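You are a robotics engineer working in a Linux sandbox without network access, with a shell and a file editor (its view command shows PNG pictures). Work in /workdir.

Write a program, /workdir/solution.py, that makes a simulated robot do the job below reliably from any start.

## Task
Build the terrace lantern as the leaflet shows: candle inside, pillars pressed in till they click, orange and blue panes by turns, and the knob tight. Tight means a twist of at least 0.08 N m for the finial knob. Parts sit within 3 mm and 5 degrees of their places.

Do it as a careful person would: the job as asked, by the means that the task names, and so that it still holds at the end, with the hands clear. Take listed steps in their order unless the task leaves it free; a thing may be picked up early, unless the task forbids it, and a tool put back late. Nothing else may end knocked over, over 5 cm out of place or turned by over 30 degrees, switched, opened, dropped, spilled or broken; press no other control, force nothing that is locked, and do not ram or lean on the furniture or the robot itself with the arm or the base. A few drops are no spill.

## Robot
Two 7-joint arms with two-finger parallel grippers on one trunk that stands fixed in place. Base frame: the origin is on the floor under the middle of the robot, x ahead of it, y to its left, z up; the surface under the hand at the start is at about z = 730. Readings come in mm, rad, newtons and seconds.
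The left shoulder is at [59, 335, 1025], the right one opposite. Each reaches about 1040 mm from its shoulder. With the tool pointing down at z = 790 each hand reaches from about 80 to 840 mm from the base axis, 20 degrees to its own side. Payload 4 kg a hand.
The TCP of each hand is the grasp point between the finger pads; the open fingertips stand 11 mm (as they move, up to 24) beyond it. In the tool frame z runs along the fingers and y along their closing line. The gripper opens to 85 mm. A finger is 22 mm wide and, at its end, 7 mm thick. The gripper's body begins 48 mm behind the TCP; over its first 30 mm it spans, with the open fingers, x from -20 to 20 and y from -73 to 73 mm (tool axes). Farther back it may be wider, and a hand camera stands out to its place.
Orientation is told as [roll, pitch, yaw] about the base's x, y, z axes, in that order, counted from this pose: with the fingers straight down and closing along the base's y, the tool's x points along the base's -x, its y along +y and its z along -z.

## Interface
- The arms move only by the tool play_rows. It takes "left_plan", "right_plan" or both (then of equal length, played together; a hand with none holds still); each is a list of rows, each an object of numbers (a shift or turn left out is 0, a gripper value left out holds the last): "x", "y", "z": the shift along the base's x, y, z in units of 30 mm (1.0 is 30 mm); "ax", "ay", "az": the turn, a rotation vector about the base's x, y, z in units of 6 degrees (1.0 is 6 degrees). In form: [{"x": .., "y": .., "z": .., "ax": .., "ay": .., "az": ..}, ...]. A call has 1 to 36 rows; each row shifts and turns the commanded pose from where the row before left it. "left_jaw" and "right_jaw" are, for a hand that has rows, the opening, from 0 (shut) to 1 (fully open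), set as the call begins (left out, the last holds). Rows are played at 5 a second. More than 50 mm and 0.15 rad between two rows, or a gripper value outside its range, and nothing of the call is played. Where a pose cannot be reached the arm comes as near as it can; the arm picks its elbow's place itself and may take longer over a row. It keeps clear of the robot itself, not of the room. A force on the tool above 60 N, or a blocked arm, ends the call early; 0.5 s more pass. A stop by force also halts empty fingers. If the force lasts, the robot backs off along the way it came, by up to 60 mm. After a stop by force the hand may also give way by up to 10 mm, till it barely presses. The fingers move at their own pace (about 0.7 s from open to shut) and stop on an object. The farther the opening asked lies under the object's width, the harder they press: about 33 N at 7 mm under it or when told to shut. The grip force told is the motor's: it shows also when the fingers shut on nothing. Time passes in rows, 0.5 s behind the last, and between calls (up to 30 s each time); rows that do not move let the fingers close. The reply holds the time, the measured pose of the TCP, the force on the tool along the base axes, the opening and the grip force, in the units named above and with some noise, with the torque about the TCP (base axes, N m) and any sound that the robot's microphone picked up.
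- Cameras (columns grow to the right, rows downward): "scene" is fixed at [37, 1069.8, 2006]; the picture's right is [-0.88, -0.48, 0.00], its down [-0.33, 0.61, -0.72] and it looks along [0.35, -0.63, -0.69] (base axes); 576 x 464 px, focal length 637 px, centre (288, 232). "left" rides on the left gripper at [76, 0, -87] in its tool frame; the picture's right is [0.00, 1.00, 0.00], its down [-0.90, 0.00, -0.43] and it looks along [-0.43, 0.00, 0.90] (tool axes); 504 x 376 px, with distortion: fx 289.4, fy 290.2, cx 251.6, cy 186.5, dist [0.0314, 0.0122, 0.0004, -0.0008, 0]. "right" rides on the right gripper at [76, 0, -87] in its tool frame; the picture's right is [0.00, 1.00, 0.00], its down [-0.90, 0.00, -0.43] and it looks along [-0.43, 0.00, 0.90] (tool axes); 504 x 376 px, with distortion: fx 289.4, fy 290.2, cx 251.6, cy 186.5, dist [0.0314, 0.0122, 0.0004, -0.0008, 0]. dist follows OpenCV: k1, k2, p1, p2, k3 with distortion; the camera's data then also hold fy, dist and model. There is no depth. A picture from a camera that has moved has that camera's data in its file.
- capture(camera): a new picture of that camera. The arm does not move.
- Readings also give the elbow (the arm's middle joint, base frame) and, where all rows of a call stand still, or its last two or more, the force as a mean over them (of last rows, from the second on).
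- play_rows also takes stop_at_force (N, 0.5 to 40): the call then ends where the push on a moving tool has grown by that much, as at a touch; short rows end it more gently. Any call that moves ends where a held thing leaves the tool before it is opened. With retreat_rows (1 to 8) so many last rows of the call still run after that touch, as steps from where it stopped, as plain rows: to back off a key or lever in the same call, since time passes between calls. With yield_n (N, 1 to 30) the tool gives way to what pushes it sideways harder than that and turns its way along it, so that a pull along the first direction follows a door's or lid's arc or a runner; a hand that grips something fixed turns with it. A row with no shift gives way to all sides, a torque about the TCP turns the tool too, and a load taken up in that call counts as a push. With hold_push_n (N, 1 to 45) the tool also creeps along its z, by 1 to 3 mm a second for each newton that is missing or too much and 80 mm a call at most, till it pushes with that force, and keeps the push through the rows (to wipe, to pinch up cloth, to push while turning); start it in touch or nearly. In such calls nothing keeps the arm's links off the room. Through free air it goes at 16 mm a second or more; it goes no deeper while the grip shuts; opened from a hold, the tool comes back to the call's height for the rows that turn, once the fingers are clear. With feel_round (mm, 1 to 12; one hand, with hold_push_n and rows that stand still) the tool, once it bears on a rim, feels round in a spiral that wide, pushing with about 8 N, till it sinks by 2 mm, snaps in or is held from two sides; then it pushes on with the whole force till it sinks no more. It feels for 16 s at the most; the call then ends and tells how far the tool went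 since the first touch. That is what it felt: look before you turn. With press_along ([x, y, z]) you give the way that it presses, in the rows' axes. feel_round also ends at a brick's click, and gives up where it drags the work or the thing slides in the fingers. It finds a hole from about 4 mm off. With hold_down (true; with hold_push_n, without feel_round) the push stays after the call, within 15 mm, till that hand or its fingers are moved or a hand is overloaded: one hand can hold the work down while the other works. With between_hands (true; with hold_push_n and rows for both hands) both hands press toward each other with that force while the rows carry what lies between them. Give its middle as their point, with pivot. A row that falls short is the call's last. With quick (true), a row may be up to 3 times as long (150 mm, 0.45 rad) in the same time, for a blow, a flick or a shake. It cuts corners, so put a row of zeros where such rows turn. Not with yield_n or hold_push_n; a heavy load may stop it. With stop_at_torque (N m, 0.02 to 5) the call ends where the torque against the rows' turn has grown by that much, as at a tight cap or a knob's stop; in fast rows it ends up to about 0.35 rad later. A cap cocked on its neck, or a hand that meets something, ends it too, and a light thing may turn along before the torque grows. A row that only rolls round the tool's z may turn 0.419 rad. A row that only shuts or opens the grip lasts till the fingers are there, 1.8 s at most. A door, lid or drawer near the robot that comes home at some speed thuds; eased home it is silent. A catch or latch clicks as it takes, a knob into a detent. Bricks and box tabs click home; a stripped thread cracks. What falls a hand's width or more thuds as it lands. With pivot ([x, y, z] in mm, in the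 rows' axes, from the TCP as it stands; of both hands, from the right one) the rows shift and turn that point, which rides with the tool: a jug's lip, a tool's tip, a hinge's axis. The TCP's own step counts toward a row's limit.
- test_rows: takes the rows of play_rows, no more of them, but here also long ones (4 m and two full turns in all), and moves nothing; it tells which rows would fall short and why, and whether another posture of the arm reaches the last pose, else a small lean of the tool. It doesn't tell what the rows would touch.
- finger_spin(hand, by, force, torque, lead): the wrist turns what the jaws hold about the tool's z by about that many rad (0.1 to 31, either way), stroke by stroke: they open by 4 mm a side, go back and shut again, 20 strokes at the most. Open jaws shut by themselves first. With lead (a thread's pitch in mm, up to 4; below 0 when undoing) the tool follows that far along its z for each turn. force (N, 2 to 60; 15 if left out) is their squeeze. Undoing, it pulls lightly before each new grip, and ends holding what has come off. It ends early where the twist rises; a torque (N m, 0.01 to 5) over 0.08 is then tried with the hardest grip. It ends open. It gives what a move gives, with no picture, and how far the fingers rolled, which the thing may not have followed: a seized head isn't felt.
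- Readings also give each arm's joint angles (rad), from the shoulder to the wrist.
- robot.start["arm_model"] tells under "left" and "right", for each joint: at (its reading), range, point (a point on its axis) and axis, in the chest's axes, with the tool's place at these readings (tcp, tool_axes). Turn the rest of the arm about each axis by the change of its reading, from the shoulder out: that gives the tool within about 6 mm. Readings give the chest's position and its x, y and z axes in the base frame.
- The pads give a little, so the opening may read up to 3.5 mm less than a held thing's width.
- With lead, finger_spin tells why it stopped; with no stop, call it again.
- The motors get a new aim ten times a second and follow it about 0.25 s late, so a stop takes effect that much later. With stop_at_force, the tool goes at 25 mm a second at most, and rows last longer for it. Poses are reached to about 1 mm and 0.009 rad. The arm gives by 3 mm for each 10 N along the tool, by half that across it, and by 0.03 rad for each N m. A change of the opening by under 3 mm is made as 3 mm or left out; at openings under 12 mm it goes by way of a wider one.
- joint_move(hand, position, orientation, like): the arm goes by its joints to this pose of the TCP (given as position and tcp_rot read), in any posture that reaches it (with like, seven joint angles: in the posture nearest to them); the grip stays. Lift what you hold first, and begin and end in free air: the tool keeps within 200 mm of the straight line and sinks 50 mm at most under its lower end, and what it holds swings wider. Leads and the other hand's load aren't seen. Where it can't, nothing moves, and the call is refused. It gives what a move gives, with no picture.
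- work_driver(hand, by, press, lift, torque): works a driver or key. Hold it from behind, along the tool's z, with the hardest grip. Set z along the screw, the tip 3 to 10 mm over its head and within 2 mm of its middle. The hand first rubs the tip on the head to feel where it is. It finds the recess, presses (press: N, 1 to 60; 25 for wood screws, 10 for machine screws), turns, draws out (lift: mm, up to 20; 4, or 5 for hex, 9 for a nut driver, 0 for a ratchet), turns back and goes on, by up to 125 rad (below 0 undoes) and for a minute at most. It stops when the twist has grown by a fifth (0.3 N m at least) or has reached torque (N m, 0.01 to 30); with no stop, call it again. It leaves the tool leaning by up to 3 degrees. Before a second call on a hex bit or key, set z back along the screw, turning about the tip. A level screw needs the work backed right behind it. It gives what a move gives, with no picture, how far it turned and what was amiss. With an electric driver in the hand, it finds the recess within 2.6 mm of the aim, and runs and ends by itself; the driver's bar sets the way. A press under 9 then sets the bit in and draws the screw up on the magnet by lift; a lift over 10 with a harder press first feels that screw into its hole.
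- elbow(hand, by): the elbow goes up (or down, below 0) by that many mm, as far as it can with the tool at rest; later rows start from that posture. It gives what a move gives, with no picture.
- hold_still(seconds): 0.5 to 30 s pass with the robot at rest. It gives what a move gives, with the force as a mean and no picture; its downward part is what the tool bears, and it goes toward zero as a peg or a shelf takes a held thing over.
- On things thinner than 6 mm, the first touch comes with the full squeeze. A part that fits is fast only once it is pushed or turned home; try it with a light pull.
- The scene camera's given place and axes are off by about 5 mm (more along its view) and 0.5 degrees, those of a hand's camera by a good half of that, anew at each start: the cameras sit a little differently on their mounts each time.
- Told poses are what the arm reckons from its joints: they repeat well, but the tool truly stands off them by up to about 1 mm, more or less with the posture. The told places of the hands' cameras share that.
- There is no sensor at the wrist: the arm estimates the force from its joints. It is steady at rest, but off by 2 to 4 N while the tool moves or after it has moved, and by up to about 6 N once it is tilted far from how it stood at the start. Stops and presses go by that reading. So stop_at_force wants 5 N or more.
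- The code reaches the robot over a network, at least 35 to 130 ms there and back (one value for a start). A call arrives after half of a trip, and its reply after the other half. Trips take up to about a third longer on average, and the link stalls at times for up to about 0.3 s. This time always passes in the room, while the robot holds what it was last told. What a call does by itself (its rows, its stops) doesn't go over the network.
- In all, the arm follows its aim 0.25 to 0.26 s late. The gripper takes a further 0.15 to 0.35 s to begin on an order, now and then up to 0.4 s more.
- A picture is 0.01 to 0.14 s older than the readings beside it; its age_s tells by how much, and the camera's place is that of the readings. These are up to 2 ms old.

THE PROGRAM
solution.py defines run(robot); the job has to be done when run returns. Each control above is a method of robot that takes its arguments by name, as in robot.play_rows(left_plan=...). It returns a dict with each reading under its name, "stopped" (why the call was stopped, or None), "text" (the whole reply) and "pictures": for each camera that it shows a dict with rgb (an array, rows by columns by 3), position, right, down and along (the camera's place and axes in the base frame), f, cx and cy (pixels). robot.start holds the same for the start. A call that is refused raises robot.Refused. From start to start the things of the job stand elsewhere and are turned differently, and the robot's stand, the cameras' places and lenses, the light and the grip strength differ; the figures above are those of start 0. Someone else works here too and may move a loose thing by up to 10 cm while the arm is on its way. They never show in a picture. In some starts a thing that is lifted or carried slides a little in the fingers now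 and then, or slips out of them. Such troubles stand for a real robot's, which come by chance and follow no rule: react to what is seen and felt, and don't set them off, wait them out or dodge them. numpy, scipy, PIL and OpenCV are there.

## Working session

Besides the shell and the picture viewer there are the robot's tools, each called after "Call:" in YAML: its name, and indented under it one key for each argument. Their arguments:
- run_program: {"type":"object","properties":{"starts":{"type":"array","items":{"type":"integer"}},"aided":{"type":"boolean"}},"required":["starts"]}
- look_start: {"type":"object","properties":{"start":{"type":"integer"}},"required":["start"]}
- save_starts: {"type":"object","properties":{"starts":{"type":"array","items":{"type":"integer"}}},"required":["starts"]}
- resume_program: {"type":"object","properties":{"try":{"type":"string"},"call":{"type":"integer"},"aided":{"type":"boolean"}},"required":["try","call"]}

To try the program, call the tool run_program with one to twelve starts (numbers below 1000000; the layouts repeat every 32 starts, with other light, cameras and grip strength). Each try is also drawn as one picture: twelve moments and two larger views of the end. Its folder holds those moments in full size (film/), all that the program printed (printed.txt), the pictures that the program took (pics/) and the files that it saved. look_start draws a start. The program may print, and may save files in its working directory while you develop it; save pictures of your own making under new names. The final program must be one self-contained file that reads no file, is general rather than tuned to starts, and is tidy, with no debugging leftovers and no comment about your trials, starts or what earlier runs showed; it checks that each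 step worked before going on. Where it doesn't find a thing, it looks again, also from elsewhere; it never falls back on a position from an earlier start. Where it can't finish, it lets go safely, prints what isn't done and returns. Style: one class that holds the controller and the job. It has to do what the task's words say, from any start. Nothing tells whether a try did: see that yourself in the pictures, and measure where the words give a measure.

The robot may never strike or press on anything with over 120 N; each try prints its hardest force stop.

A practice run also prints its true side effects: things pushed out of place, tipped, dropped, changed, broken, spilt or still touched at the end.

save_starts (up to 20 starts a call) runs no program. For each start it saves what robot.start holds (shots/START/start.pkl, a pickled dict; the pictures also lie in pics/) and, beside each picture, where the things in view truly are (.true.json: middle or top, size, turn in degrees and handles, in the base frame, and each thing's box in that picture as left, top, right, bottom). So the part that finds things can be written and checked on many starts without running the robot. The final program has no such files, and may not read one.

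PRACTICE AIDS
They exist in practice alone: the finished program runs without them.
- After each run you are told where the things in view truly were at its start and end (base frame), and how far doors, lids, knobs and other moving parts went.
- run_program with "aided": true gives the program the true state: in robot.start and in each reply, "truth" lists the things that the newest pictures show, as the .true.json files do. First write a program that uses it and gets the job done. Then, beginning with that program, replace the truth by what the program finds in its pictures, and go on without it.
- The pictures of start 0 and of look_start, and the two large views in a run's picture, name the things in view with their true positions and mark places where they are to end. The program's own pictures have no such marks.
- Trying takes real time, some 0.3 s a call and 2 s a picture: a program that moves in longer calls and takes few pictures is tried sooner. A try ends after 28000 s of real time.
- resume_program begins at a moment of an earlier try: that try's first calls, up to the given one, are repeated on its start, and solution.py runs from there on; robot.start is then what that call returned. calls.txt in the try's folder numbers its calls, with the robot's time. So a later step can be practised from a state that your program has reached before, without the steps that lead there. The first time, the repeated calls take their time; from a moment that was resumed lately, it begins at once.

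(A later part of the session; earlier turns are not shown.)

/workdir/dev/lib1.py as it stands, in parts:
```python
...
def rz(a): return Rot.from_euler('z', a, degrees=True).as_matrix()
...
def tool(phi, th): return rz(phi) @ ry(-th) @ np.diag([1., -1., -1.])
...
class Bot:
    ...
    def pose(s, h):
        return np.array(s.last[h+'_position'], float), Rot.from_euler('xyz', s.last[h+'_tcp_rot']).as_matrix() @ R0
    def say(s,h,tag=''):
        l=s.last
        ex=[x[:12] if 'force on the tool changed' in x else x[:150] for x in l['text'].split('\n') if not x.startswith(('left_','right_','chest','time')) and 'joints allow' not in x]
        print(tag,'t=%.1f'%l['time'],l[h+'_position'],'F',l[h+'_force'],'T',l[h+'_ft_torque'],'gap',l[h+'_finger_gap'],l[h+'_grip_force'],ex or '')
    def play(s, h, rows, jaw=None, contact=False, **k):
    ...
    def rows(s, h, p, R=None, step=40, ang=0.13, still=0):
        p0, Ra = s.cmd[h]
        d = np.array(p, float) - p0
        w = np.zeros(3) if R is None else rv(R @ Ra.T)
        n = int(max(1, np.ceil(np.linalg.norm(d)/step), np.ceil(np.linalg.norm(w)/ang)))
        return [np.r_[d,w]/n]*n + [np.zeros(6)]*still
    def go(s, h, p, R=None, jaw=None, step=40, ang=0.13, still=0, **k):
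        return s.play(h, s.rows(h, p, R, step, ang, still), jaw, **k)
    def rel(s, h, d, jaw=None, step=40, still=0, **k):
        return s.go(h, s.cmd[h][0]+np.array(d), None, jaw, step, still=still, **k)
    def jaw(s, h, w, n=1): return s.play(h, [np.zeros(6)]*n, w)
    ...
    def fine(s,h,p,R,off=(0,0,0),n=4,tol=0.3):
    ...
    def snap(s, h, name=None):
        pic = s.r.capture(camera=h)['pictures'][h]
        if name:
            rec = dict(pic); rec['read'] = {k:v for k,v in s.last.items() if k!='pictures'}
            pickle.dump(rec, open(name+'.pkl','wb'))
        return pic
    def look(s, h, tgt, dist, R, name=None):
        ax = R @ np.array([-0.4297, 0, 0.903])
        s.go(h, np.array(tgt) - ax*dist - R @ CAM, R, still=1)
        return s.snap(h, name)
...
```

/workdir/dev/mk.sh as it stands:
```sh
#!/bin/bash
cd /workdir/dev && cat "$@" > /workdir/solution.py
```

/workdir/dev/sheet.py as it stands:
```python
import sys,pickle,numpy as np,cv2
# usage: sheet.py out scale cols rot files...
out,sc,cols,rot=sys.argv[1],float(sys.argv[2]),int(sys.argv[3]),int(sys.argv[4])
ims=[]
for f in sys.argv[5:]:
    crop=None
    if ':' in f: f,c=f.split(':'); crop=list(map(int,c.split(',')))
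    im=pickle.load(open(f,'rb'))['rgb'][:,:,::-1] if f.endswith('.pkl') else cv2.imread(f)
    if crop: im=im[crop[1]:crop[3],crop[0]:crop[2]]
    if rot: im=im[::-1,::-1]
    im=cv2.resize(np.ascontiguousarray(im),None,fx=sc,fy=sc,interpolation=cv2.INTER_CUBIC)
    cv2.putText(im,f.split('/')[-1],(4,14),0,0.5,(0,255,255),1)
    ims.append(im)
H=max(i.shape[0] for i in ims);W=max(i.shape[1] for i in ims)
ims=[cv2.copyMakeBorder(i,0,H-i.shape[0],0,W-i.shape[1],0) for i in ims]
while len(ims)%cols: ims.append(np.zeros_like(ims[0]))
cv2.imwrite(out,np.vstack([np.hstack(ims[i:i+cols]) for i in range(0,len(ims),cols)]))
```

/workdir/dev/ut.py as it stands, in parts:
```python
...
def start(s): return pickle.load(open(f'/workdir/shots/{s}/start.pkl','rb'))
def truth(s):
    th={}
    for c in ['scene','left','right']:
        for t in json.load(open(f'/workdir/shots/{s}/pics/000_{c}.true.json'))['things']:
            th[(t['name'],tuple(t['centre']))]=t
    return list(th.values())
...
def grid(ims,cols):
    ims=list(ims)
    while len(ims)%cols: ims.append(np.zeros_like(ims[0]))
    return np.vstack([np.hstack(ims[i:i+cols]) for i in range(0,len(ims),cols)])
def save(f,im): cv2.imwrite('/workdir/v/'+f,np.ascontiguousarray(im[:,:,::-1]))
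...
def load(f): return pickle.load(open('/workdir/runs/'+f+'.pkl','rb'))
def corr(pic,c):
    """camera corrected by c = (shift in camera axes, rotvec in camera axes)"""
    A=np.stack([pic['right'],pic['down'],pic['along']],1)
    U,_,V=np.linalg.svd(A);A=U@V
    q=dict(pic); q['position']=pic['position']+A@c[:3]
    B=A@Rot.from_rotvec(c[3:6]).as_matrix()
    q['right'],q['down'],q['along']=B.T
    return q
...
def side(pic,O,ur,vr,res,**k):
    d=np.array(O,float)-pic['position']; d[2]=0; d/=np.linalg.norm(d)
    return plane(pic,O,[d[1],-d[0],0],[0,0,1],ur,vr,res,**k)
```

View /workdir/v/a.png

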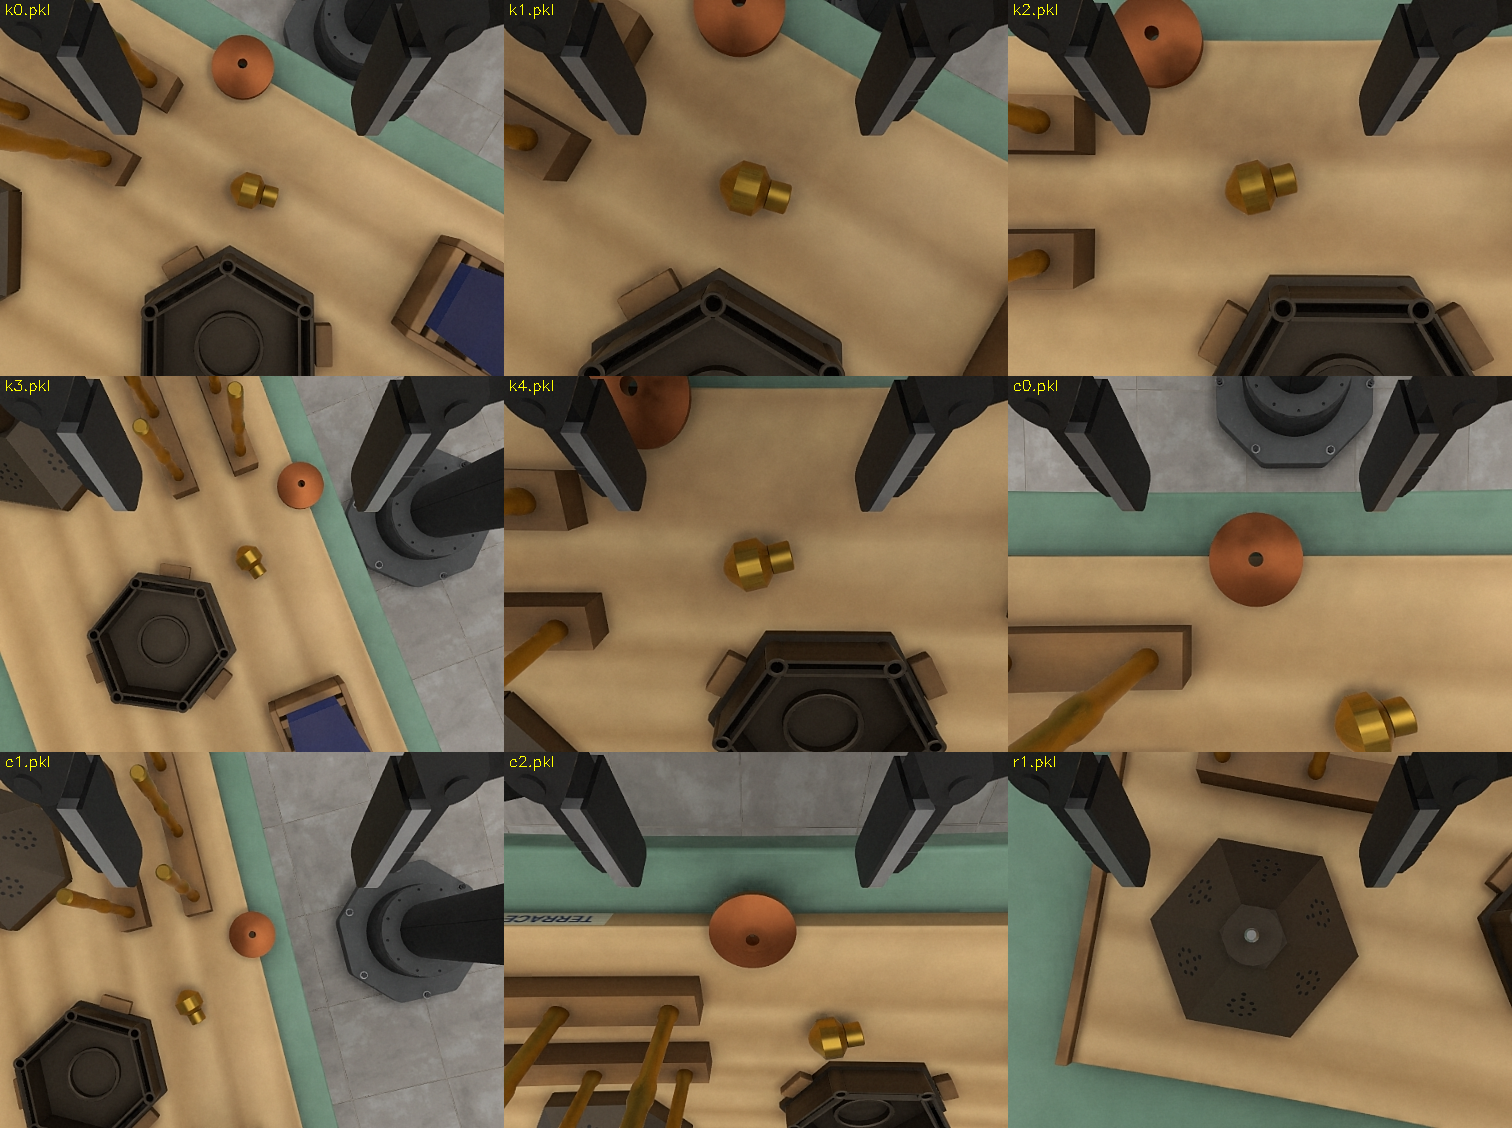

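```bash
cd /workdir; python - <<'E'
import sys; sys.path.insert(0,'dev')
from ut import *
m=start(1)['arm_model']
for h in m:
    print(h); 
    for k,v in m[h].items(): print(' ',k,v)
cal=np.load('dev/cal1.npy')
print(cal)
ims=[]
for n in ['c2','k0','k2','k3']:
    p=corr(load('006_start1/'+n),cal[5:])
    ims.append(side(p,[521,-99,745],(-30,30),(-25,30),0.12,gain=1.3,gridmm=5))
save('a.png',grid(ims,2))
print([ (t['name'],t['size']) for t in truth(1)])
E
tail -40 runs/010_start1/printed.txt | cut -c1-250
```

```text
left
  at [-0.15725, 0.36896, -0.54053, 1.43798, 0.18954, 1.38666, 2.75238]
  range [[-3.05433, 3.05433], [-2.19911, 2.19911], [-3.05433, 3.05433], [0.03491, 2.53073], [-3.05433, 3.05433], [-2.04204, 2.04204], [-3.05433, 3.05433]]
  point [[60.0, 330.0, -128.4], [59.2, 335.3, 0.0], [133.1, 353.5, 196.2], [205.9, 359.5, 393.6], [393.4, 276.0, 356.6], [489.7, 236.4, 337.2], [489.6, 236.2, 169.8]]
  axis [[0.0, 0.0, -1.0], [-0.1566, 0.9877, 0.0], [0.3562, 0.0565, 0.9327], [0.3398, 0.922, -0.1856], [0.9099, -0.3722, -0.1831], [0.3785, 0.9256, -0.0003], [-0.0001, -0.0003, -1.0]]
  slides [False, False, False, False, False, False, False]
  tcp [489.6, 236.2, 27.7]
  tool_axes [[-1.0, -0.001, 0.0001], [-0.001, 1.0, -0.0003], [-0.0001, -0.0003, -1.0]]
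right
  at [-0.48852, 0.53529, -1.14825, 1.44059, 0.48625, 1.47428, 2.49146]
  range [[-3.05433, 3.05433], [-2.19911, 2.19911], [-3.05433, 3.05433], [0.03491, 2.53073], [-3.05433, 3.05433], [-2.04204, 2.04204], [-3.05433, 3.05433]]
  point [[60.0, -330.0, -128.4], [57.5, -334.7, 0.0], [149.2, -390.7, 180.9], [240.8, -436.5, 364.9], [402.7, -306.1, 347.9], [486.4, -242.0, 337.7], [486.4, -241.8, 170.3]]
  axis [[0.0, 0.0, 1.0], [0.4694, 0.883, 0.0], [-0.4504, 0.2394, -0.8601], [-0.5002, 0.7303, 0.4653], [-0.7917, -0.6033, 0.0957], [-0.6061, 0.7954, 0.0002], [-0.0004, -0.0005, 1.0]]
  slides [False, False, False, False, False, False, False]
  tcp [486.4, -241.7, 28.2]
  tool_axes [[-1.0, -0.0009, -0.0004], [-0.0009, 1.0, 0.0005], [0.0004, 0.0005, -1.0]]
[ 6.92424615e+02 -1.05613016e+01  7.64603579e+02  5.75594466e+01
  4.94430618e-03 -1.80786393e+00 -1.25941871e+00  6.77344514e+00
  8.86678043e-04 -2.02720347e-03 -5.37949862e-03]
[('candle cup', [40.0, 40.0, 22.0]), ('candle', [30.0, 30.0, 50.0]), ('orange glass pane', [46.0, 3.0, 104.0]), ('blue glass pane', [46.0, 3.0, 104.0]), ('orange glass pane', [46.0, 3.0, 104.0]), ('blue glass pane', [46.0, 3.0, 104.0]), ('orange glass pane', [46.0, 3.0, 104.0]), ('blue glass pane', [46.0, 3.0, 104.0]), ('lantern roof', [139.0, 120.0, 82.0]), ('copper cowl', [44.0, 44.0, 9.0]), ('lantern pillar', [10.0, 10.0, 103.0]), ('lantern pillar', [10.0, 10.0, 103.0]), ('lantern pillar', [10.0, 10.0, 103.0]), ('lantern pillar', [10.0, 10.0, 103.0]), ('lantern pillar', [10.0, 10.0, 103.0]), ('lantern pillar', [10.0, 10.0, 103.0])]
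open t=233.1 [643.3, 18.5, 846.0] F [0.9, -1.7, 1.5] T [0.18, 0.25, -0.02] gap 24.8 0.0 
   resync left [0.3 2.1 0.4]
0 240 (0, 0) (array([-0.08, -0.15,  0.1 ]), 0)
over t=250.3 [668.6, -54.0, 873.9] F [-2.1, 0.0, -0.1] T [0.13, -0.19, -0.09] gap 2.8 20.1 
down 3.9 t=252.6 [668.7, -53.8, 852.9] F [-2.1, 0.8, 0.9] T [0.01, -0.07, 0.09] gap 2.8 20.4 ['stopped in r']
open t=254.1 [668.7, -53.8, 852.9] F [-2.1, 0.6, 0.4] T [-0.04, -0.1, 0.09] gap 14.0 0.1 
   resync left [-0.1 -0.9 -1.8]
1 120 (1.2, 0) (array([-0.21, -0.3 ,  0.3 ]), 0)
over t=269.9 [668.0, 32.9, 873.7] F [0.7, -0.2, 1.1] T [0.15, 0.24, -0.18] gap 2.8 19.3 
down 5.6 t=272.1 [667.9, 32.6, 854.6] F [-0.3, -0.8, 2.8] T [0.12, 0.32, -0.11] gap 2.8 20.1 ['stopped in r']
open t=273.2 [667.9, 32.7, 854.5] F [-0.1, -0.9, 1.9] T [0.13, 0.33, -0.13] gap 14.0 0.1 
2 0 (0, 0) (array([-0.24,  0.22,  0.6 ]), 0)
over t=289.3 [744.3, -10.2, 888.4] F [-1.8, -0.4, 0.4] T [0.0, -0.15, -0.08] gap 45.6 24.9 
down 15.3 t=291.0 [744.2, -10.2, 879.3] F [-2.5, 0.3, 1.8] T [0.1, -0.36, 0.09] gap 45.6 24.7 ['stopped in r']
open t=292.2 [744.2, -10.1, 879.2] F [-2.6, 0.1, 1.2] T [0.1, -0.38, 0.08] gap 62.4 0.0 
3 180 (0, 1.5) (array([-0.4 , -0.06, -0.2 ]), 0)
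over t=307.9 [642.4, -10.2, 874.2] F [-0.8, -0.3, -1.4] T [0.01, -0.19, -0.02] gap 2.8 20.0 
down 3.9 t=310.1 [643.0, -10.3, 852.9] F [-0.3, 0.7, 1.2] T [-0.18, -0.05, 0.12] gap 2.8 19.8 ['stopped in r']
open t=311.3 [641.9, -10.1, 852.6] F [-1.2, 0.7, 0.5] T [-0.13, -0.12, 0.12] gap 14.0 0.1 
   resync left [-3.1 -3.8 -1.7]
   resync left [-2.2 -2.7 -1.4]
4 60 (-1.2, 0) (array([3.87, 4.33, 1.89]), 0)
over t=325.4 [717.2, 29.3, 872.1] F [-8.2, -4.6, 0.3] T [0.01, 0.2, -0.16] gap 3.2 19.8 
down 15.5 t=326.9 [716.5, 28.5, 864.5] F [-1.3, -1.2, 0.9] T [0.07, 0.2, -0.13] gap 3.2 19.7 ['stopped in r']
   resync left [0.6 0.8 1.5]
open t=328.1 [717.1, 29.3, 866.0] F [-0.3, 1.8, 0.8] T [-0.11, 0.17, -0.41] gap 14.0 0.0 
5 300 (1, -1.5) (array([-0.02,  0.22,  1.1 ]), 0)
over t=341.1 [718.9, -51.7, 872.9] F [-3.8, -1.3, 1.3] T [0.3, -0.4, -0.16] gap 2.8 19.6 
down 19.9 t=342.5 [720.0, -52.6, 868.9] F [-2.6, -0.1, 2.7] T [0.06, -0.07, -0.03] gap 2.8 20.0 ['stopped in r']
  sweep 19.8 t=345.9 [719.5, -52.5, 868.8] F [-4.1, 0.0, 5.8] T [0.05, -0.16, -0.16] gap 2.8 20.4 
  sweep 19.9 t=349.3 [719.3, -51.8, 868.9] F [-3.9, 0.8, 5.8] T [0.09, 0.14, -0.28] gap 2.8 20.1 
  sweep 16.0 t=352.7 [719.3, -52.4, 865.0] F [-2.9, -1.7, 1.7] T [0.12, 0.1, -0.24] gap 2.8 20.1 
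down2 3.8 t=354.6 [719.4, -52.8, 852.8] F [-3.1, -1.0, 2.1] T [0.2, -0.09, -0.12] gap 2.8 19.9 ['stopped in r']
open t=355.7 [720.1, -51.8, 853.0] F [-3.4, -1.2, 1.2] T [0.23, -0.28, -0.26] gap 14.0 0.1 
   resync right [0.5 0.5 2.5]
grip t=368.1 [734.5, -224.4, 816.3] F [-0.1, -0.4, 5.8] T [-0.18, 0.33, 0.06] gap 28.0 24.5 
   resync right [-0.6 -1.  -3.4]
lifted t=370.9 [733.8, -224.9, 984.1] F [0.4, -0.4, -0.6] T [-0.06, 0.21, 0.03] gap 28.0 25.0 
(array([-0.16, -0.19,  0.3 ]), 1)
down t=394.9 [694.2, -9.6, 918.1] F [2.8, 0.0, 3.1] T [-0.09, 0.49, 0.02] gap 28.0 24.5 ['stopped in r']
```

View /workdir/v/a.png

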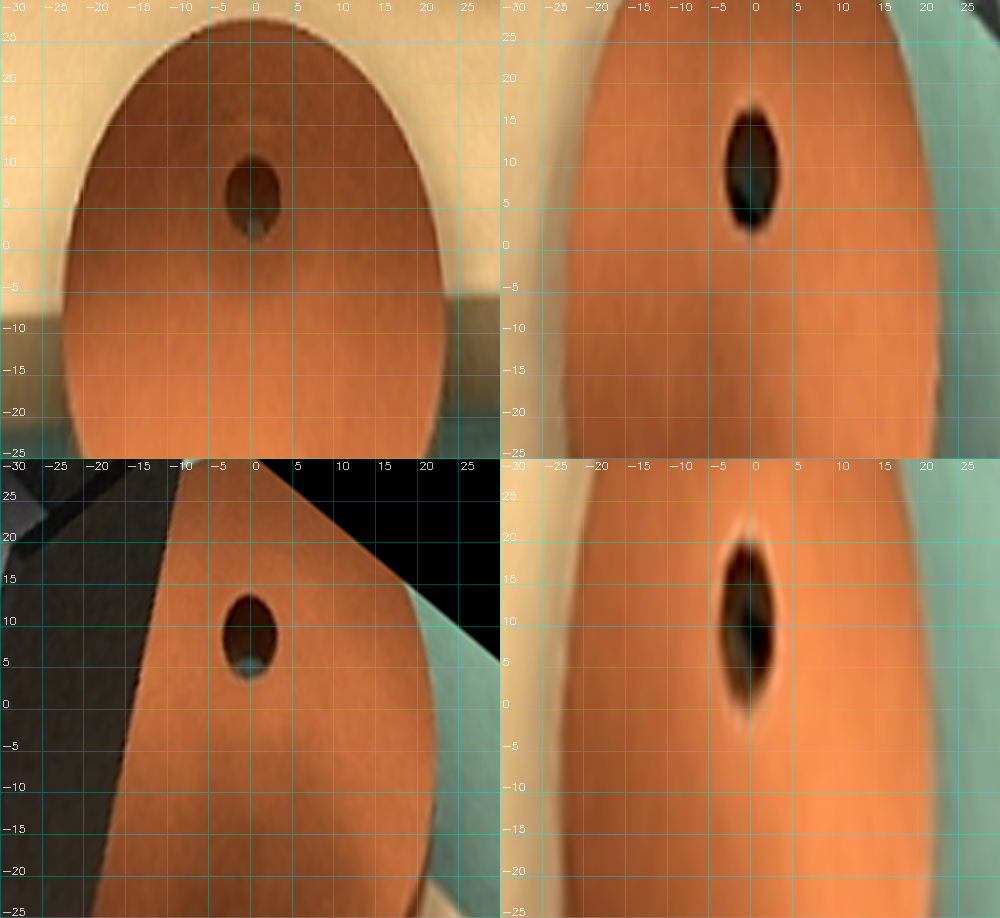

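```bash
cd /workdir; cat > dev/e6.py <<'E'
FL=np.diag([-1.,-1,1])
def dirv(a): return np.array([np.cos(np.radians(a)),np.sin(np.radians(a)),0])
def run(robot):
    b = Bot(robot)
    h='right'
    C=np.array([521,-99,745.])
    b.go(h,[500,-150,950],tool(20,20),jaw=85)
    b.look(h,C+[0,0,4],150,tool(10,85)@FL@FL,'cs0') if False else None
    R=tool(10,15)
    b.go(h,[521,-99,830],R,jaw=60,still=1); b.snap(h,'c0'); b.go(h,[521,-99,775],R,still=1); b.go(h,[521,-99,769],R,step=3,still=1); b.say(h,'at'); b.snap(h,'c1')
    b.jaw(h,30); b.say(h,'grip'); b.snap(h,'c2'); b.rel(h,[0,0,150],still=1); b.say(h,'up'); b.snap(h,'c3')
    b.go(h,[530,20,950],R,still=1)
    b.look('left',[530,20,930],170,tool(-25,110),'cs1'); b.go('left',[480,300,980],tool(-15,22))
    b.go(h,[550,10,780],R); b.rel(h,[0,0,-20],step=3,stop_at_force=5); b.say(h,'laid'); b.jaw(h,60); b.rel(h,[0,0,50],still=1); b.snap(h,'c4')
    b.go(h,[550,10,776],R); b.rel(h,[0,0,-15],step=2,stop_at_force=5); b.say(h,'touch'); b.rel(h,[0,0,1.5],still=1); b.say(h,'at')
    b.jaw(h,30); b.say(h,'grip'); b.snap(h,'c5'); b.rel(h,[0,0,220],still=1); b.say(h,'up'); b.snap(h,'c6')
    R=tool(25,15)
    b.go(h,[*B,985],R,still=1); b.snap(h,'c7'); print(b.fine(h,[*B,957],R,(0,0,-20),n=2)); b.snap(h,'c8')
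    b.rel(h,[0,0,-35],step=3,stop_at_force=5); b.say(h,'down'); b.snap(h,'c9')
    b.jaw(h,60); b.rel(h,[0,0,50],still=1); b.snap(h,'c10')
    b.go(h,[560,-100,980],R)
    K=np.array([591.7,-51.9,757])
    R=tool(104,45)
    b.go(h,[560,-100,900],R,jaw=44,still=1); b.say(h,'pre'); print(b.last['right_joint angles'])
    P=K-R[:,2]*14
    b.go(h,P-R[:,2]*50,R,still=1); b.snap(h,'k0'); b.go(h,P,R,step=10,still=1); b.say(h,'at'); b.snap(h,'k1')
    b.jaw(h,10); b.say(h,'grip'); b.snap(h,'k2'); b.rel(h,[-20,-20,40],still=1); b.snap(h,'k3')
    K=np.array([555,-35,757.]); R=tool(0,45); P=K-R[:,2]*14
    b.go(h,P+[0,0,20],R); b.rel(h,[0,0,-28],step=3,stop_at_force=5); b.say(h,'laid'); b.jaw(h,44); b.rel(h,-R[:,2]*50,still=1); b.snap(h,'k4')
    b.go(h,[480,-100,950],tool(10,25))
E
dev/mk.sh lib1.py e6.py
```

```text
(no output)
```

Call:
resume_program:
  try: "010_start1"
  call: 274

```text
start 1: the program ran to its end; ended at 479 s after 54 calls; force stops 0; side effects: none; picture: runs/011_start1/film.png
truly, at the start (base frame, mm): candle cup middle [699.0, 190.0, 756.0], turned -90.0 degrees; candle middle [699.0, 265.0, 770.0], turned -90.0 degrees; orange glass pane middle [589.0, 280.0, 797.0], turned 0.0 degrees; blue glass pane middle [589.0, 204.0, 797.0], turned 0.0 degrees; orange glass pane middle [589.0, 242.0, 797.0], turned 0.0 degrees; blue glass pane middle [589.0, 166.0, 797.0], turned 0.0 degrees; orange glass pane middle [589.0, 128.0, 797.0], turned 0.0 degrees; blue glass pane middle [589.0, 90.0, 797.0], turned 0.0 degrees; lantern roof middle [734.0, -225.0, 786.0], turned -90.0 degrees; copper cowl middle [521.0, -99.0, 749.0], turned 0.0 degrees; lantern pillar middle [564.0, -145.0, 799.0], turned -90.0 degrees; lantern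 pillar middle [564.0, -205.0, 799.0], turned -90.0 degrees; lantern pillar middle [564.0, -265.0, 799.0], turned -90.0 degrees; lantern pillar middle [624.0, -145.0, 799.0], turned -90.0 degrees; lantern pillar middle [624.0, -205.0, 799.0], turned -90.0 degrees; lantern pillar middle [624.0, -265.0, 799.0], turned -90.0 degrees
truly, at the end (base frame, mm): candle cup middle [695.0, -10.0, 760.0], turned -90.0 degrees; candle middle [695.0, -10.0, 778.0], turned -91.0 degrees; orange glass pane middle [745.0, -8.0, 801.0], turned 91.0 degrees; blue glass pane middle [694.0, -38.0, 805.0], turned 3.0 degrees; orange glass pane middle [669.0, 33.0, 801.0], turned 31.0 degrees; blue glass pane middle [755.0, 93.0, 746.0], turned -28.0 degrees; orange glass pane middle [670.0, -56.0, 801.0], turned -29.0 degrees; blue glass pane middle [592.0, -1.0, 757.0], turned -88.0 degrees; lantern roof middle [747.0, -252.0, 786.0], turned -102.0 degrees; copper cowl middle [506.0, 10.0, 744.0], turned 13.0 degrees; lantern pillar middle [744.0, 20.0, 804.0], turned -89.0 degrees; lantern pillar middle [693.0, 48.0, 804.0], turned -83.0 degrees; lantern pillar middle [564.0, -265.0, 799.0], turned -105.0 degrees; lantern pillar middle [645.0, -40.0, 804.0], turned -87.0 degrees; lantern pillar middle [745.0, -38.0, 804.0], turned -74.0 degrees; lantern pillar middle [750.0, -83.0, 750.0], turned -88.0 degrees
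at t=422.8 [521.3, -98.9, 768.4] F [1.0, -1.5, 1.1] T [0.12, 0.34, 0.04] gap 60.0 0.0 
grip t=424.7 [521.2, -98.9, 768.7] F [1.6, -2.7, 1.2] T [0.31, 0.34, 0.08] gap 43.2 25.1 
up t=426.4 [520.9, -99.2, 918.9] F [1.7, -1.7, -0.5] T [0.24, 0.35, 0.04] gap 43.2 24.9 
!!REACH t=432.3 [492.8, 216.5, 951.8] F [-2.6, 0.5, 0.1] T [-0.11, 0.27, -0.01] gap 14.0 0.0 ['left hand out of reach, approached as far as the arm can: row 5 (row 5: joint 4 at its end (1 is at the shoulder); short by 20.0 mm and 0.122 rad)']
laid t=437.3 [551.3, 11.6, 777.8] F [3.0, 0.3, 4.6] T [0.11, 0.49, -0.05] gap 33.6 7.5 ['stopped in r']
   resync right [-1.3 -1.1 -3. ]
touch t=443.2 [549.9, 10.0, 770.1] F [2.8, -0.4, 1.9] T [-0.06, 0.57, 0.09] gap 60.0 0.4 ['stopped in r']
at t=444.2 [549.8, 9.8, 771.2] F [2.2, 0.2, 0.1] T [-0.08, 0.45, 0.07] gap 60.0 0.1 
   resync right [0.6 0.6 2.7]
grip t=445.4 [550.5, 10.6, 774.2] F [1.4, -1.5, 3.1] T [0.14, 0.33, 0.14] gap 30.8 1.9 
   resync right [-1.1 -0.5 -2.2]
up t=447.6 [549.4, 10.1, 992.0] F [2.0, -1.6, -1.2] T [0.2, 0.39, 0.07] gap 30.0 0.0 
(array([-0.52, -0.27,  0.4 ]), 1)
down t=455.7 [693.4, -10.4, 921.5] F [0.9, 0.5, 1.5] T [-0.06, 0.31, -0.01] gap 30.0 0.1 
pre t=463.3 [560.0, -100.1, 899.3] F [1.4, -0.6, 0.0] T [-0.02, 0.24, 0.27] gap 44.0 0.0 
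[-0.284, 0.909, -0.59, 1.407, -0.38, 1.054, 1.902]
at t=466.6 [594.1, -62.0, 768.1] F [0.8, -1.4, 1.8] T [-0.1, 0.31, 0.25] gap 44.0 0.3 
   resync right [ 0.5 -0.5  2.2]
grip t=468.1 [594.6, -62.1, 769.3] F [0.4, -1.4, 5.5] T [-0.18, 0.28, 0.15] gap 24.0 24.5 
   resync right [-0.9  0.5 -2.4]
laid t=474.9 [546.3, -35.5, 775.3] F [0.8, 0.0, 1.2] T [0.04, 0.42, 0.04] gap 24.0 25.0 ['stopped in r']
```

View /workdir/runs/011_start1/film.png

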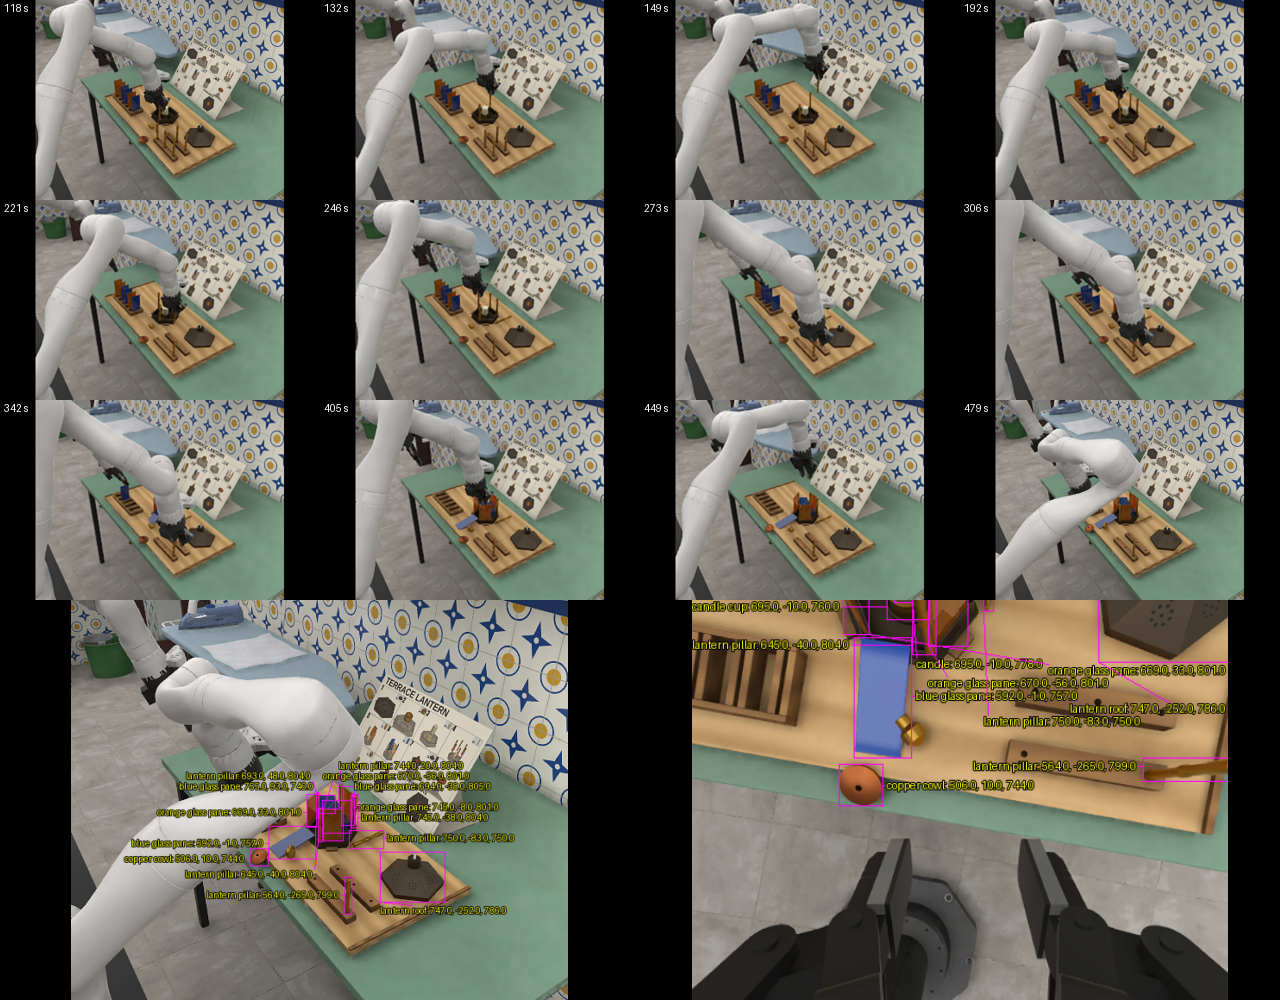

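```bash
cd /workdir; ls runs runs/011_start1; head -3 runs/010_start1/calls.txt; wc -l runs/010_start1/calls.txt runs/011_start1/calls.txt; head -5 runs/011_start1/calls.txt; sed -n '270,282p' runs/011_start1/calls.txt; cat runs/011_start1/printed.txt | cut -c1-200 | head -40; cd runs/011_start1; python ../../dev/sheet.py ../../v/a.png 0.75 4 1 c0.pkl c1.pkl c2.pkl c3.pkl cs1.pkl c4.pkl c5.pkl c7.pkl k0.pkl k1.pkl k2.pkl k4.pkl
```

```text
runs:
002_start1
004_start1
005_start1
006_start1
007_start1
008_start1
009_start1
010_start1
011_start1

runs/011_start1:
c0.pkl
c1.pkl
c10.pkl
c2.pkl
c3.pkl
c4.pkl
c5.pkl
c6.pkl
c7.pkl
c8.pkl
c9.pkl
calls.txt
cs1.pkl
film
film.png
k0.pkl
k1.pkl
k2.pkl
k3.pkl
k4.pkl
pics
printed.txt
solution.py
1 4.4 s play_rows
2 8.0 s play_rows
3 11.2 s play_rows
  274 runs/010_start1/calls.txt
  328 runs/011_start1/calls.txt
  602 total
1 4.4 s play_rows
2 8.0 s play_rows
3 11.2 s play_rows
4 12.2 s hold_still
5 13.3 s hold_still
270 411.9 s capture
271 413.3 s play_rows
272 414.5 s play_rows
273 414.6 s capture
274 416.2 s play_rows
275 417.3 s hold_still
276 418.5 s play_rows
277 420.1 s play_rows
278 420.2 s capture
279 421.4 s play_rows
280 422.8 s play_rows
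281 422.9 s capture
282 424.7 s play_rows
at t=422.8 [521.3, -98.9, 768.4] F [1.0, -1.5, 1.1] T [0.12, 0.34, 0.04] gap 60.0 0.0 
grip t=424.7 [521.2, -98.9, 768.7] F [1.6, -2.7, 1.2] T [0.31, 0.34, 0.08] gap 43.2 25.1 
up t=426.4 [520.9, -99.2, 918.9] F [1.7, -1.7, -0.5] T [0.24, 0.35, 0.04] gap 43.2 24.9 
!!REACH t=432.3 [492.8, 216.5, 951.8] F [-2.6, 0.5, 0.1] T [-0.11, 0.27, -0.01] gap 14.0 0.0 ['left hand out of reach, approached as far as the arm can: row 5 (row 5: joint 4 at its end (1 is at the s
laid t=437.3 [551.3, 11.6, 777.8] F [3.0, 0.3, 4.6] T [0.11, 0.49, -0.05] gap 33.6 7.5 ['stopped in r']
   resync right [-1.3 -1.1 -3. ]
touch t=443.2 [549.9, 10.0, 770.1] F [2.8, -0.4, 1.9] T [-0.06, 0.57, 0.09] gap 60.0 0.4 ['stopped in r']
at t=444.2 [549.8, 9.8, 771.2] F [2.2, 0.2, 0.1] T [-0.08, 0.45, 0.07] gap 60.0 0.1 
   resync right [0.6 0.6 2.7]
grip t=445.4 [550.5, 10.6, 774.2] F [1.4, -1.5, 3.1] T [0.14, 0.33, 0.14] gap 30.8 1.9 
   resync right [-1.1 -0.5 -2.2]
up t=447.6 [549.4, 10.1, 992.0] F [2.0, -1.6, -1.2] T [0.2, 0.39, 0.07] gap 30.0 0.0 
(array([-0.52, -0.27,  0.4 ]), 1)
down t=455.7 [693.4, -10.4, 921.5] F [0.9, 0.5, 1.5] T [-0.06, 0.31, -0.01] gap 30.0 0.1 
pre t=463.3 [560.0, -100.1, 899.3] F [1.4, -0.6, 0.0] T [-0.02, 0.24, 0.27] gap 44.0 0.0 
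[-0.284, 0.909, -0.59, 1.407, -0.38, 1.054, 1.902]
at t=466.6 [594.1, -62.0, 768.1] F [0.8, -1.4, 1.8] T [-0.1, 0.31, 0.25] gap 44.0 0.3 
   resync right [ 0.5 -0.5  2.2]
grip t=468.1 [594.6, -62.1, 769.3] F [0.4, -1.4, 5.5] T [-0.18, 0.28, 0.15] gap 24.0 24.5 
   resync right [-0.9  0.5 -2.4]
laid t=474.9 [546.3, -35.5, 775.3] F [0.8, 0.0, 1.2] T [0.04, 0.42, 0.04] gap 24.0 25.0 ['stopped in r']
```

View /workdir/v/a.png

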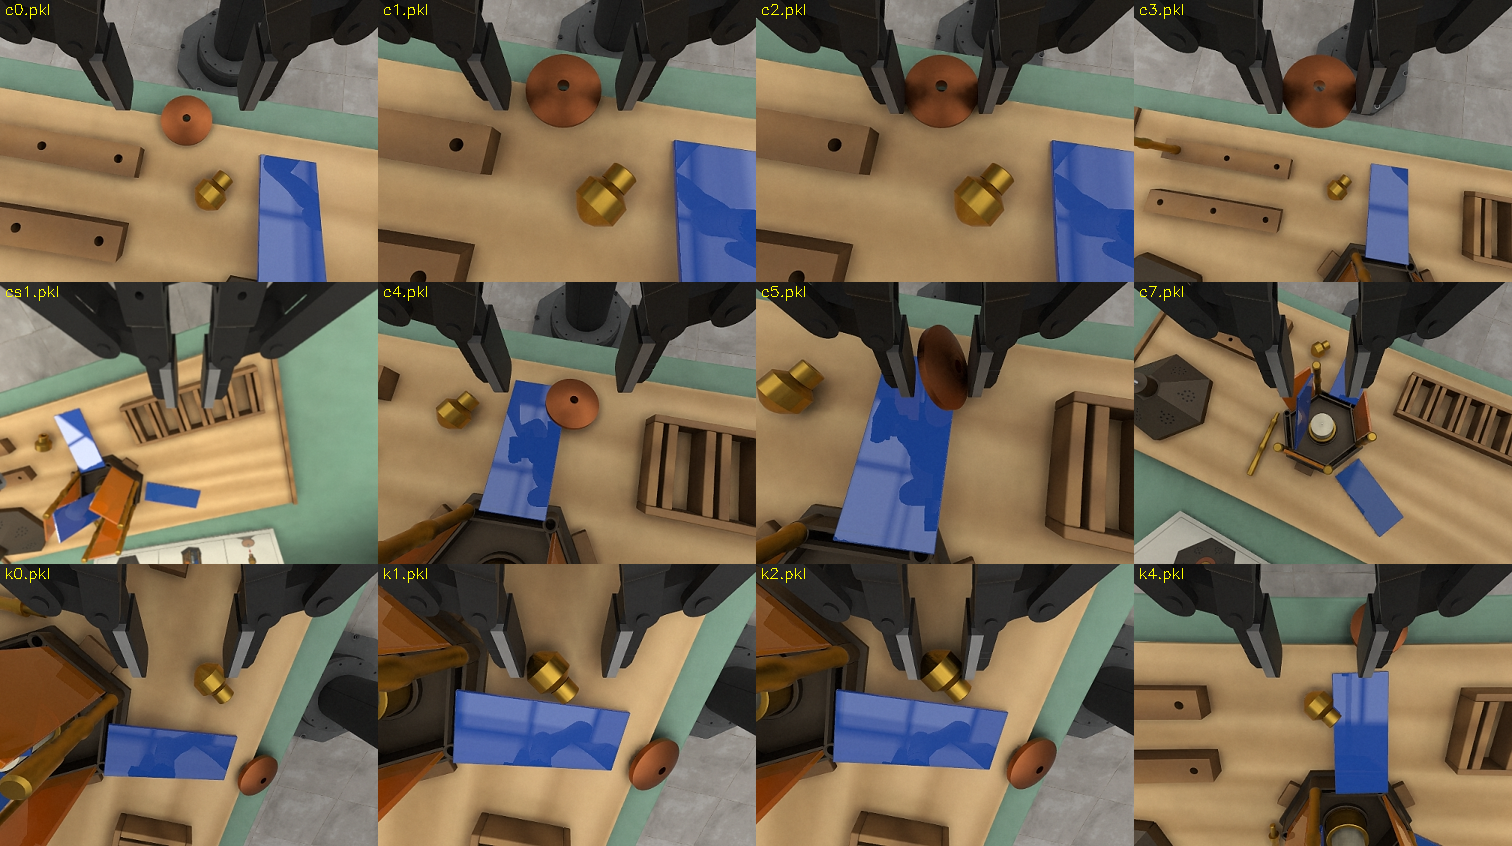

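```bash
cd /workdir
cat > dev/e7.py <<'E'
FL=np.diag([-1.,-1,1])
def dirv(a): return np.array([np.cos(np.radians(a)),np.sin(np.radians(a)),0])
def spin(b,h,C,deg,dz=0,ang=8,**k):
    n=int(np.ceil(abs(deg)/ang)); p=b.cmd[h][0]; rows=[]
    for i in range(n):
        q=C+rz(deg/n)@(p-C)+[0,0,dz/n]; rows.append(np.r_[q-p,0,0,np.radians(deg/n)]); p=q
    return b.play(h,rows,**k)
def roll(b,h,deg):
    n=int(np.ceil(abs(deg)/23)); z=b.cmd[h][1][:,2]
    b.play(h,[np.r_[0,0,0,z*np.radians(deg/n)]]*n)
def run(robot):
    b = Bot(robot)
    h='right'
    roll(b,h,-180); print(b.last['right_joint angles'])
    S=np.array([734.,-225,0])
    R=tool(10,15)
    b.go(h,[521,-99,830],R,jaw=60); b.go(h,[521,-99,775],R,still=1); b.go(h,[521,-99,769],R,step=3,still=1); b.say(h,'at')
    b.jaw(h,30); b.say(h,'grip'); b.rel(h,[0,0,150],still=1); b.snap(h,'c3')
    b.go(h,S+[0,0,900],R,still=1); b.snap(h,'c7'); print(b.fine(h,S+[0,0,855],R,(0,0,-20),n=2)); b.snap(h,'c8')
    b.rel(h,[0,0,-35],step=3,stop_at_force=5); b.say(h,'down'); b.snap(h,'c9')
    if b.pose(h)[0][2]>840:
        b.play(h,[Z]*2,hold_push_n=8,feel_round=4,press_along=[0,0,-1]); b.say(h,'feel'); print(b.last['text'])
        b.rel(h,[0,0,-35],step=3,stop_at_force=5); b.say(h,'down')
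    b.jaw(h,60); b.rel(h,[0,0,60],still=1); b.snap(h,'c10')
    K=np.array([591.7,-51.9,757]); R=tool(104,0)
    b.go(h,K+[0,0,150],tool(50,5),jaw=44); b.go(h,K+[0,0,50],R,still=1); b.snap(h,'k0'); b.go(h,K+[0,0,13],R,step=10,still=1); b.say(h,'at'); print(b.last['right_joint angles'])
    b.jaw(h,10); b.say(h,'grip'); b.snap(h,'k1'); b.rel(h,[0,0,30])
    K=np.array([570,-35,757.]); al=30; R=tool(al,0)
    b.go(h,K+[0,0,20],R); b.rel(h,[0,0,-15],step=2,stop_at_force=5); b.say(h,'laid'); b.jaw(h,44); b.rel(h,[0,0,60],still=1); b.snap(h,'k2')
    b.go(h,K+[-40,-10,140],tool(al,20)); roll(b,h,180); print(b.last['right_joint angles']); b.say(h,'rolled')
    R=tool(al,40)@FL; P=K-7*dirv(al)+[0,0,13.7]
    b.go(h,P+[0,0,40],R,still=1); b.snap(h,'k3'); print(b.last['right_joint angles']); b.go(h,P,R,step=10,still=1); b.say(h,'at')
    b.jaw(h,10); b.say(h,'grip'); b.snap(h,'k4'); b.rel(h,[0,0,160]); roll(b,h,-180)
    ph=70; R=tool(ph,50); P=S-13.7*dirv(ph)
    b.go(h,P+[0,0,930],R,still=1); b.snap(h,'k5'); print(b.fine(h,P+[0,0,860],R,13.7*dirv(ph)+[0,0,-26],n=2)); b.snap(h,'k6'); b.say(h,'over')
    b.rel(h,[0,0,-25],step=2,stop_at_force=5); b.say(h,'down'); b.snap(h,'k7')
    z0=b.pose(h)[0][2]
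    b.rel(h,[0,0,-2],contact=True,still=1); b.say(h,'pre')
    for k in range(6):
        spin(b,h,S,-20,contact=True); b.say(h,' turn'); print(b.last['right_joint angles'])
    b.snap(h,'k8'); b.rel(h,[0,0,5],contact=True,still=2); b.say(h,'pull'); b.rel(h,[0,0,-3],contact=True,still=2); b.say(h,'back')
    b.jaw(h,40); b.snap(h,'k9')
E
dev/mk.sh lib1.py e7.py
```

```text
(no output)
```

Call:
run_program:
  starts: [1]

```text
start 1: the program ran to its end; ended at 91 s after 62 calls; force stops 0; side effects: none; picture: runs/012_start1/film.png
truly, at the start (base frame, mm): candle cup middle [699.0, 190.0, 756.0], turned -90.0 degrees; candle middle [699.0, 265.0, 770.0], turned -90.0 degrees; orange glass pane middle [589.0, 280.0, 797.0], turned 0.0 degrees; blue glass pane middle [589.0, 204.0, 797.0], turned 0.0 degrees; orange glass pane middle [589.0, 242.0, 797.0], turned 0.0 degrees; blue glass pane middle [589.0, 166.0, 797.0], turned 0.0 degrees; orange glass pane middle [589.0, 128.0, 797.0], turned 0.0 degrees; blue glass pane middle [589.0, 90.0, 797.0], turned 0.0 degrees; lantern roof middle [734.0, -225.0, 786.0], turned -90.0 degrees; copper cowl middle [521.0, -99.0, 749.0], turned 0.0 degrees; lantern pillar middle [564.0, -145.0, 799.0], turned -90.0 degrees; lantern pillar middle [564.0, -205.0, 799.0], turned -90.0 degrees; lantern pillar middle [564.0, -265.0, 799.0], turned -90.0 degrees; lantern pillar middle [624.0, -145.0, 799.0], turned -90.0 degrees; lantern pillar middle [624.0, -205.0, 799.0], turned -90.0 degrees; lantern pillar middle [624.0, -265.0, 799.0], turned -90.0 degrees
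truly, at the end (base frame, mm): candle cup middle [699.0, 190.0, 756.0], turned -90.0 degrees; candle middle [699.0, 265.0, 770.0], turned -90.0 degrees; orange glass pane middle [589.0, 280.0, 797.0], turned 0.0 degrees; blue glass pane middle [589.0, 204.0, 797.0], turned 0.0 degrees; orange glass pane middle [589.0, 242.0, 797.0], turned 0.0 degrees; blue glass pane middle [589.0, 166.0, 797.0], turned 0.0 degrees; orange glass pane middle [589.0, 128.0, 797.0], turned 0.0 degrees; blue glass pane middle [589.0, 90.0, 797.0], turned 0.0 degrees; lantern roof middle [736.0, -225.0, 786.0], turned -98.0 degrees; copper cowl middle [521.0, -99.0, 749.0], turned 0.0 degrees; lantern pillar middle [564.0, -145.0, 799.0], turned -90.0 degrees; lantern pillar middle [564.0, -205.0, 799.0], turned -90.0 degrees; lantern pillar middle [564.0, -265.0, 799.0], turned -90.0 degrees; lantern pillar middle [624.0, -145.0, 799.0], turned -90.0 degrees; lantern pillar middle [624.0, -205.0, 799.0], turned -90.0 degrees; lantern pillar middle [624.0, -265.0, 799.0], turned -90.0 degrees
st position: [0.0, 0.1, 1024.8]
chest axes: [[1.0, 0.0, 0.0], [0.0, 1.0, 0.0], [0.0, 0.0, 1.0]]
down t=35.8 [470.8, -206.0, 847.9] F [-0.3, -1.3, 1.0] T [0.2, 0.13, 0.06] gap 30.0 0.0 
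!!REACH t=40.0 [472.8, -201.1, 908.0] F [-0.7, -1.3, 1.9] T [0.17, -0.02, -0.08] gap 44.0 0.0 ['right hand out of reach, approached as far as the arm can: row 1 (row 1: joint 6, 7 at its end (1 is at the shoulder); short by 4.0 mm and 0.052 rad)']
at t=46.9 [591.8, -51.5, 769.6] F [0.0, -0.6, 0.5] T [0.06, -0.01, -0.04] gap 44.0 0.0 
[-0.002, 1.403, -1.407, 1.206, 1.356, 1.482, 0.63]
grip t=48.3 [591.7, -51.5, 769.5] F [-0.1, -0.6, 0.6] T [0.05, -0.01, -0.04] gap 23.6 24.5 
laid t=53.6 [570.2, -34.7, 769.5] F [0.3, -1.5, 0.5] T [0.19, 0.3, -0.08] gap 23.6 24.2 ['stopped in r']
[0.955, 0.555, 0.599, 1.787, -0.579, 0.593, -2.669]
rolled t=60.5 [529.9, -45.3, 897.0] F [-2.1, -0.8, -0.2] T [-0.03, -0.22, -0.04] gap 44.4 0.0 
[0.185, 0.784, -0.476, 2.066, -0.616, -0.452, -2.365]
at t=64.6 [563.8, -38.6, 770.3] F [2.5, -2.7, 3.0] T [0.12, 0.44, 0.49] gap 44.4 0.1 
grip t=65.8 [563.7, -38.5, 770.4] F [1.9, -2.5, 3.4] T [0.09, 0.38, 0.46] gap 23.6 25.3 
(array([-0.23,  1.05, -0.18]), 1)
over t=75.9 [729.6, -238.9, 860.2] F [2.2, 0.1, -0.9] T [-0.04, 0.26, 0.27] gap 23.6 24.9 
down t=77.8 [729.0, -237.9, 850.6] F [1.4, 0.9, 3.4] T [-0.48, 0.2, 0.15] gap 23.6 24.5 ['stopped in r']
pre t=78.9 [729.0, -238.0, 850.6] F [0.8, 0.7, 6.5] T [-0.5, 0.26, 0.18] gap 23.6 25.0 
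 turn t=80.2 [726.5, -235.3, 850.4] F [2.2, 0.5, 6.2] T [-0.41, 0.26, 0.09] gap 23.6 25.0 
[-0.752, 1.29, -1.213, 1.557, 0.902, 0.386, 0.45]
 turn t=81.6 [722.0, -232.0, 850.0] F [1.5, -2.1, 5.0] T [0.19, 0.59, 0.32] gap 23.6 24.9 
[-0.367, 0.866, -0.494, 1.81, 0.654, -0.234, -0.007]
 turn t=82.8 [720.7, -228.5, 849.7] F [-0.8, -3.6, 5.6] T [0.43, 0.42, 0.42] gap 23.6 24.8 
[0.173, 0.761, 0.056, 1.916, 0.155, -0.414, -0.145]
 turn t=84.0 [720.3, -222.6, 849.3] F [2.1, -4.3, 3.2] T [0.42, 0.69, 0.18] gap 23.6 24.5 
[0.665, 0.833, 0.508, 1.855, -0.41, -0.246, -0.194]
 turn t=85.2 [723.0, -218.2, 849.4] F [1.2, -4.1, 2.0] T [0.32, 0.39, 0.13] gap 23.6 25.0 
[1.054, 1.143, 1.1, 1.644, -0.714, 0.272, -0.499]
 turn t=86.5 [725.2, -213.3, 849.3] F [1.1, -2.7, 1.0] T [0.35, 0.31, 0.04] gap 23.6 24.3 
[1.07, 1.391, 1.395, 1.306, -0.66, 0.834, -0.981]
pull t=88.0 [725.6, -214.4, 852.9] F [1.5, -3.0, -1.7] T [0.35, 0.34, -0.01] gap 23.6 24.7 
back t=89.2 [725.7, -214.5, 850.5] F [1.8, -4.2, -0.4] T [0.56, 0.49, 0.11] gap 23.6 24.8
```

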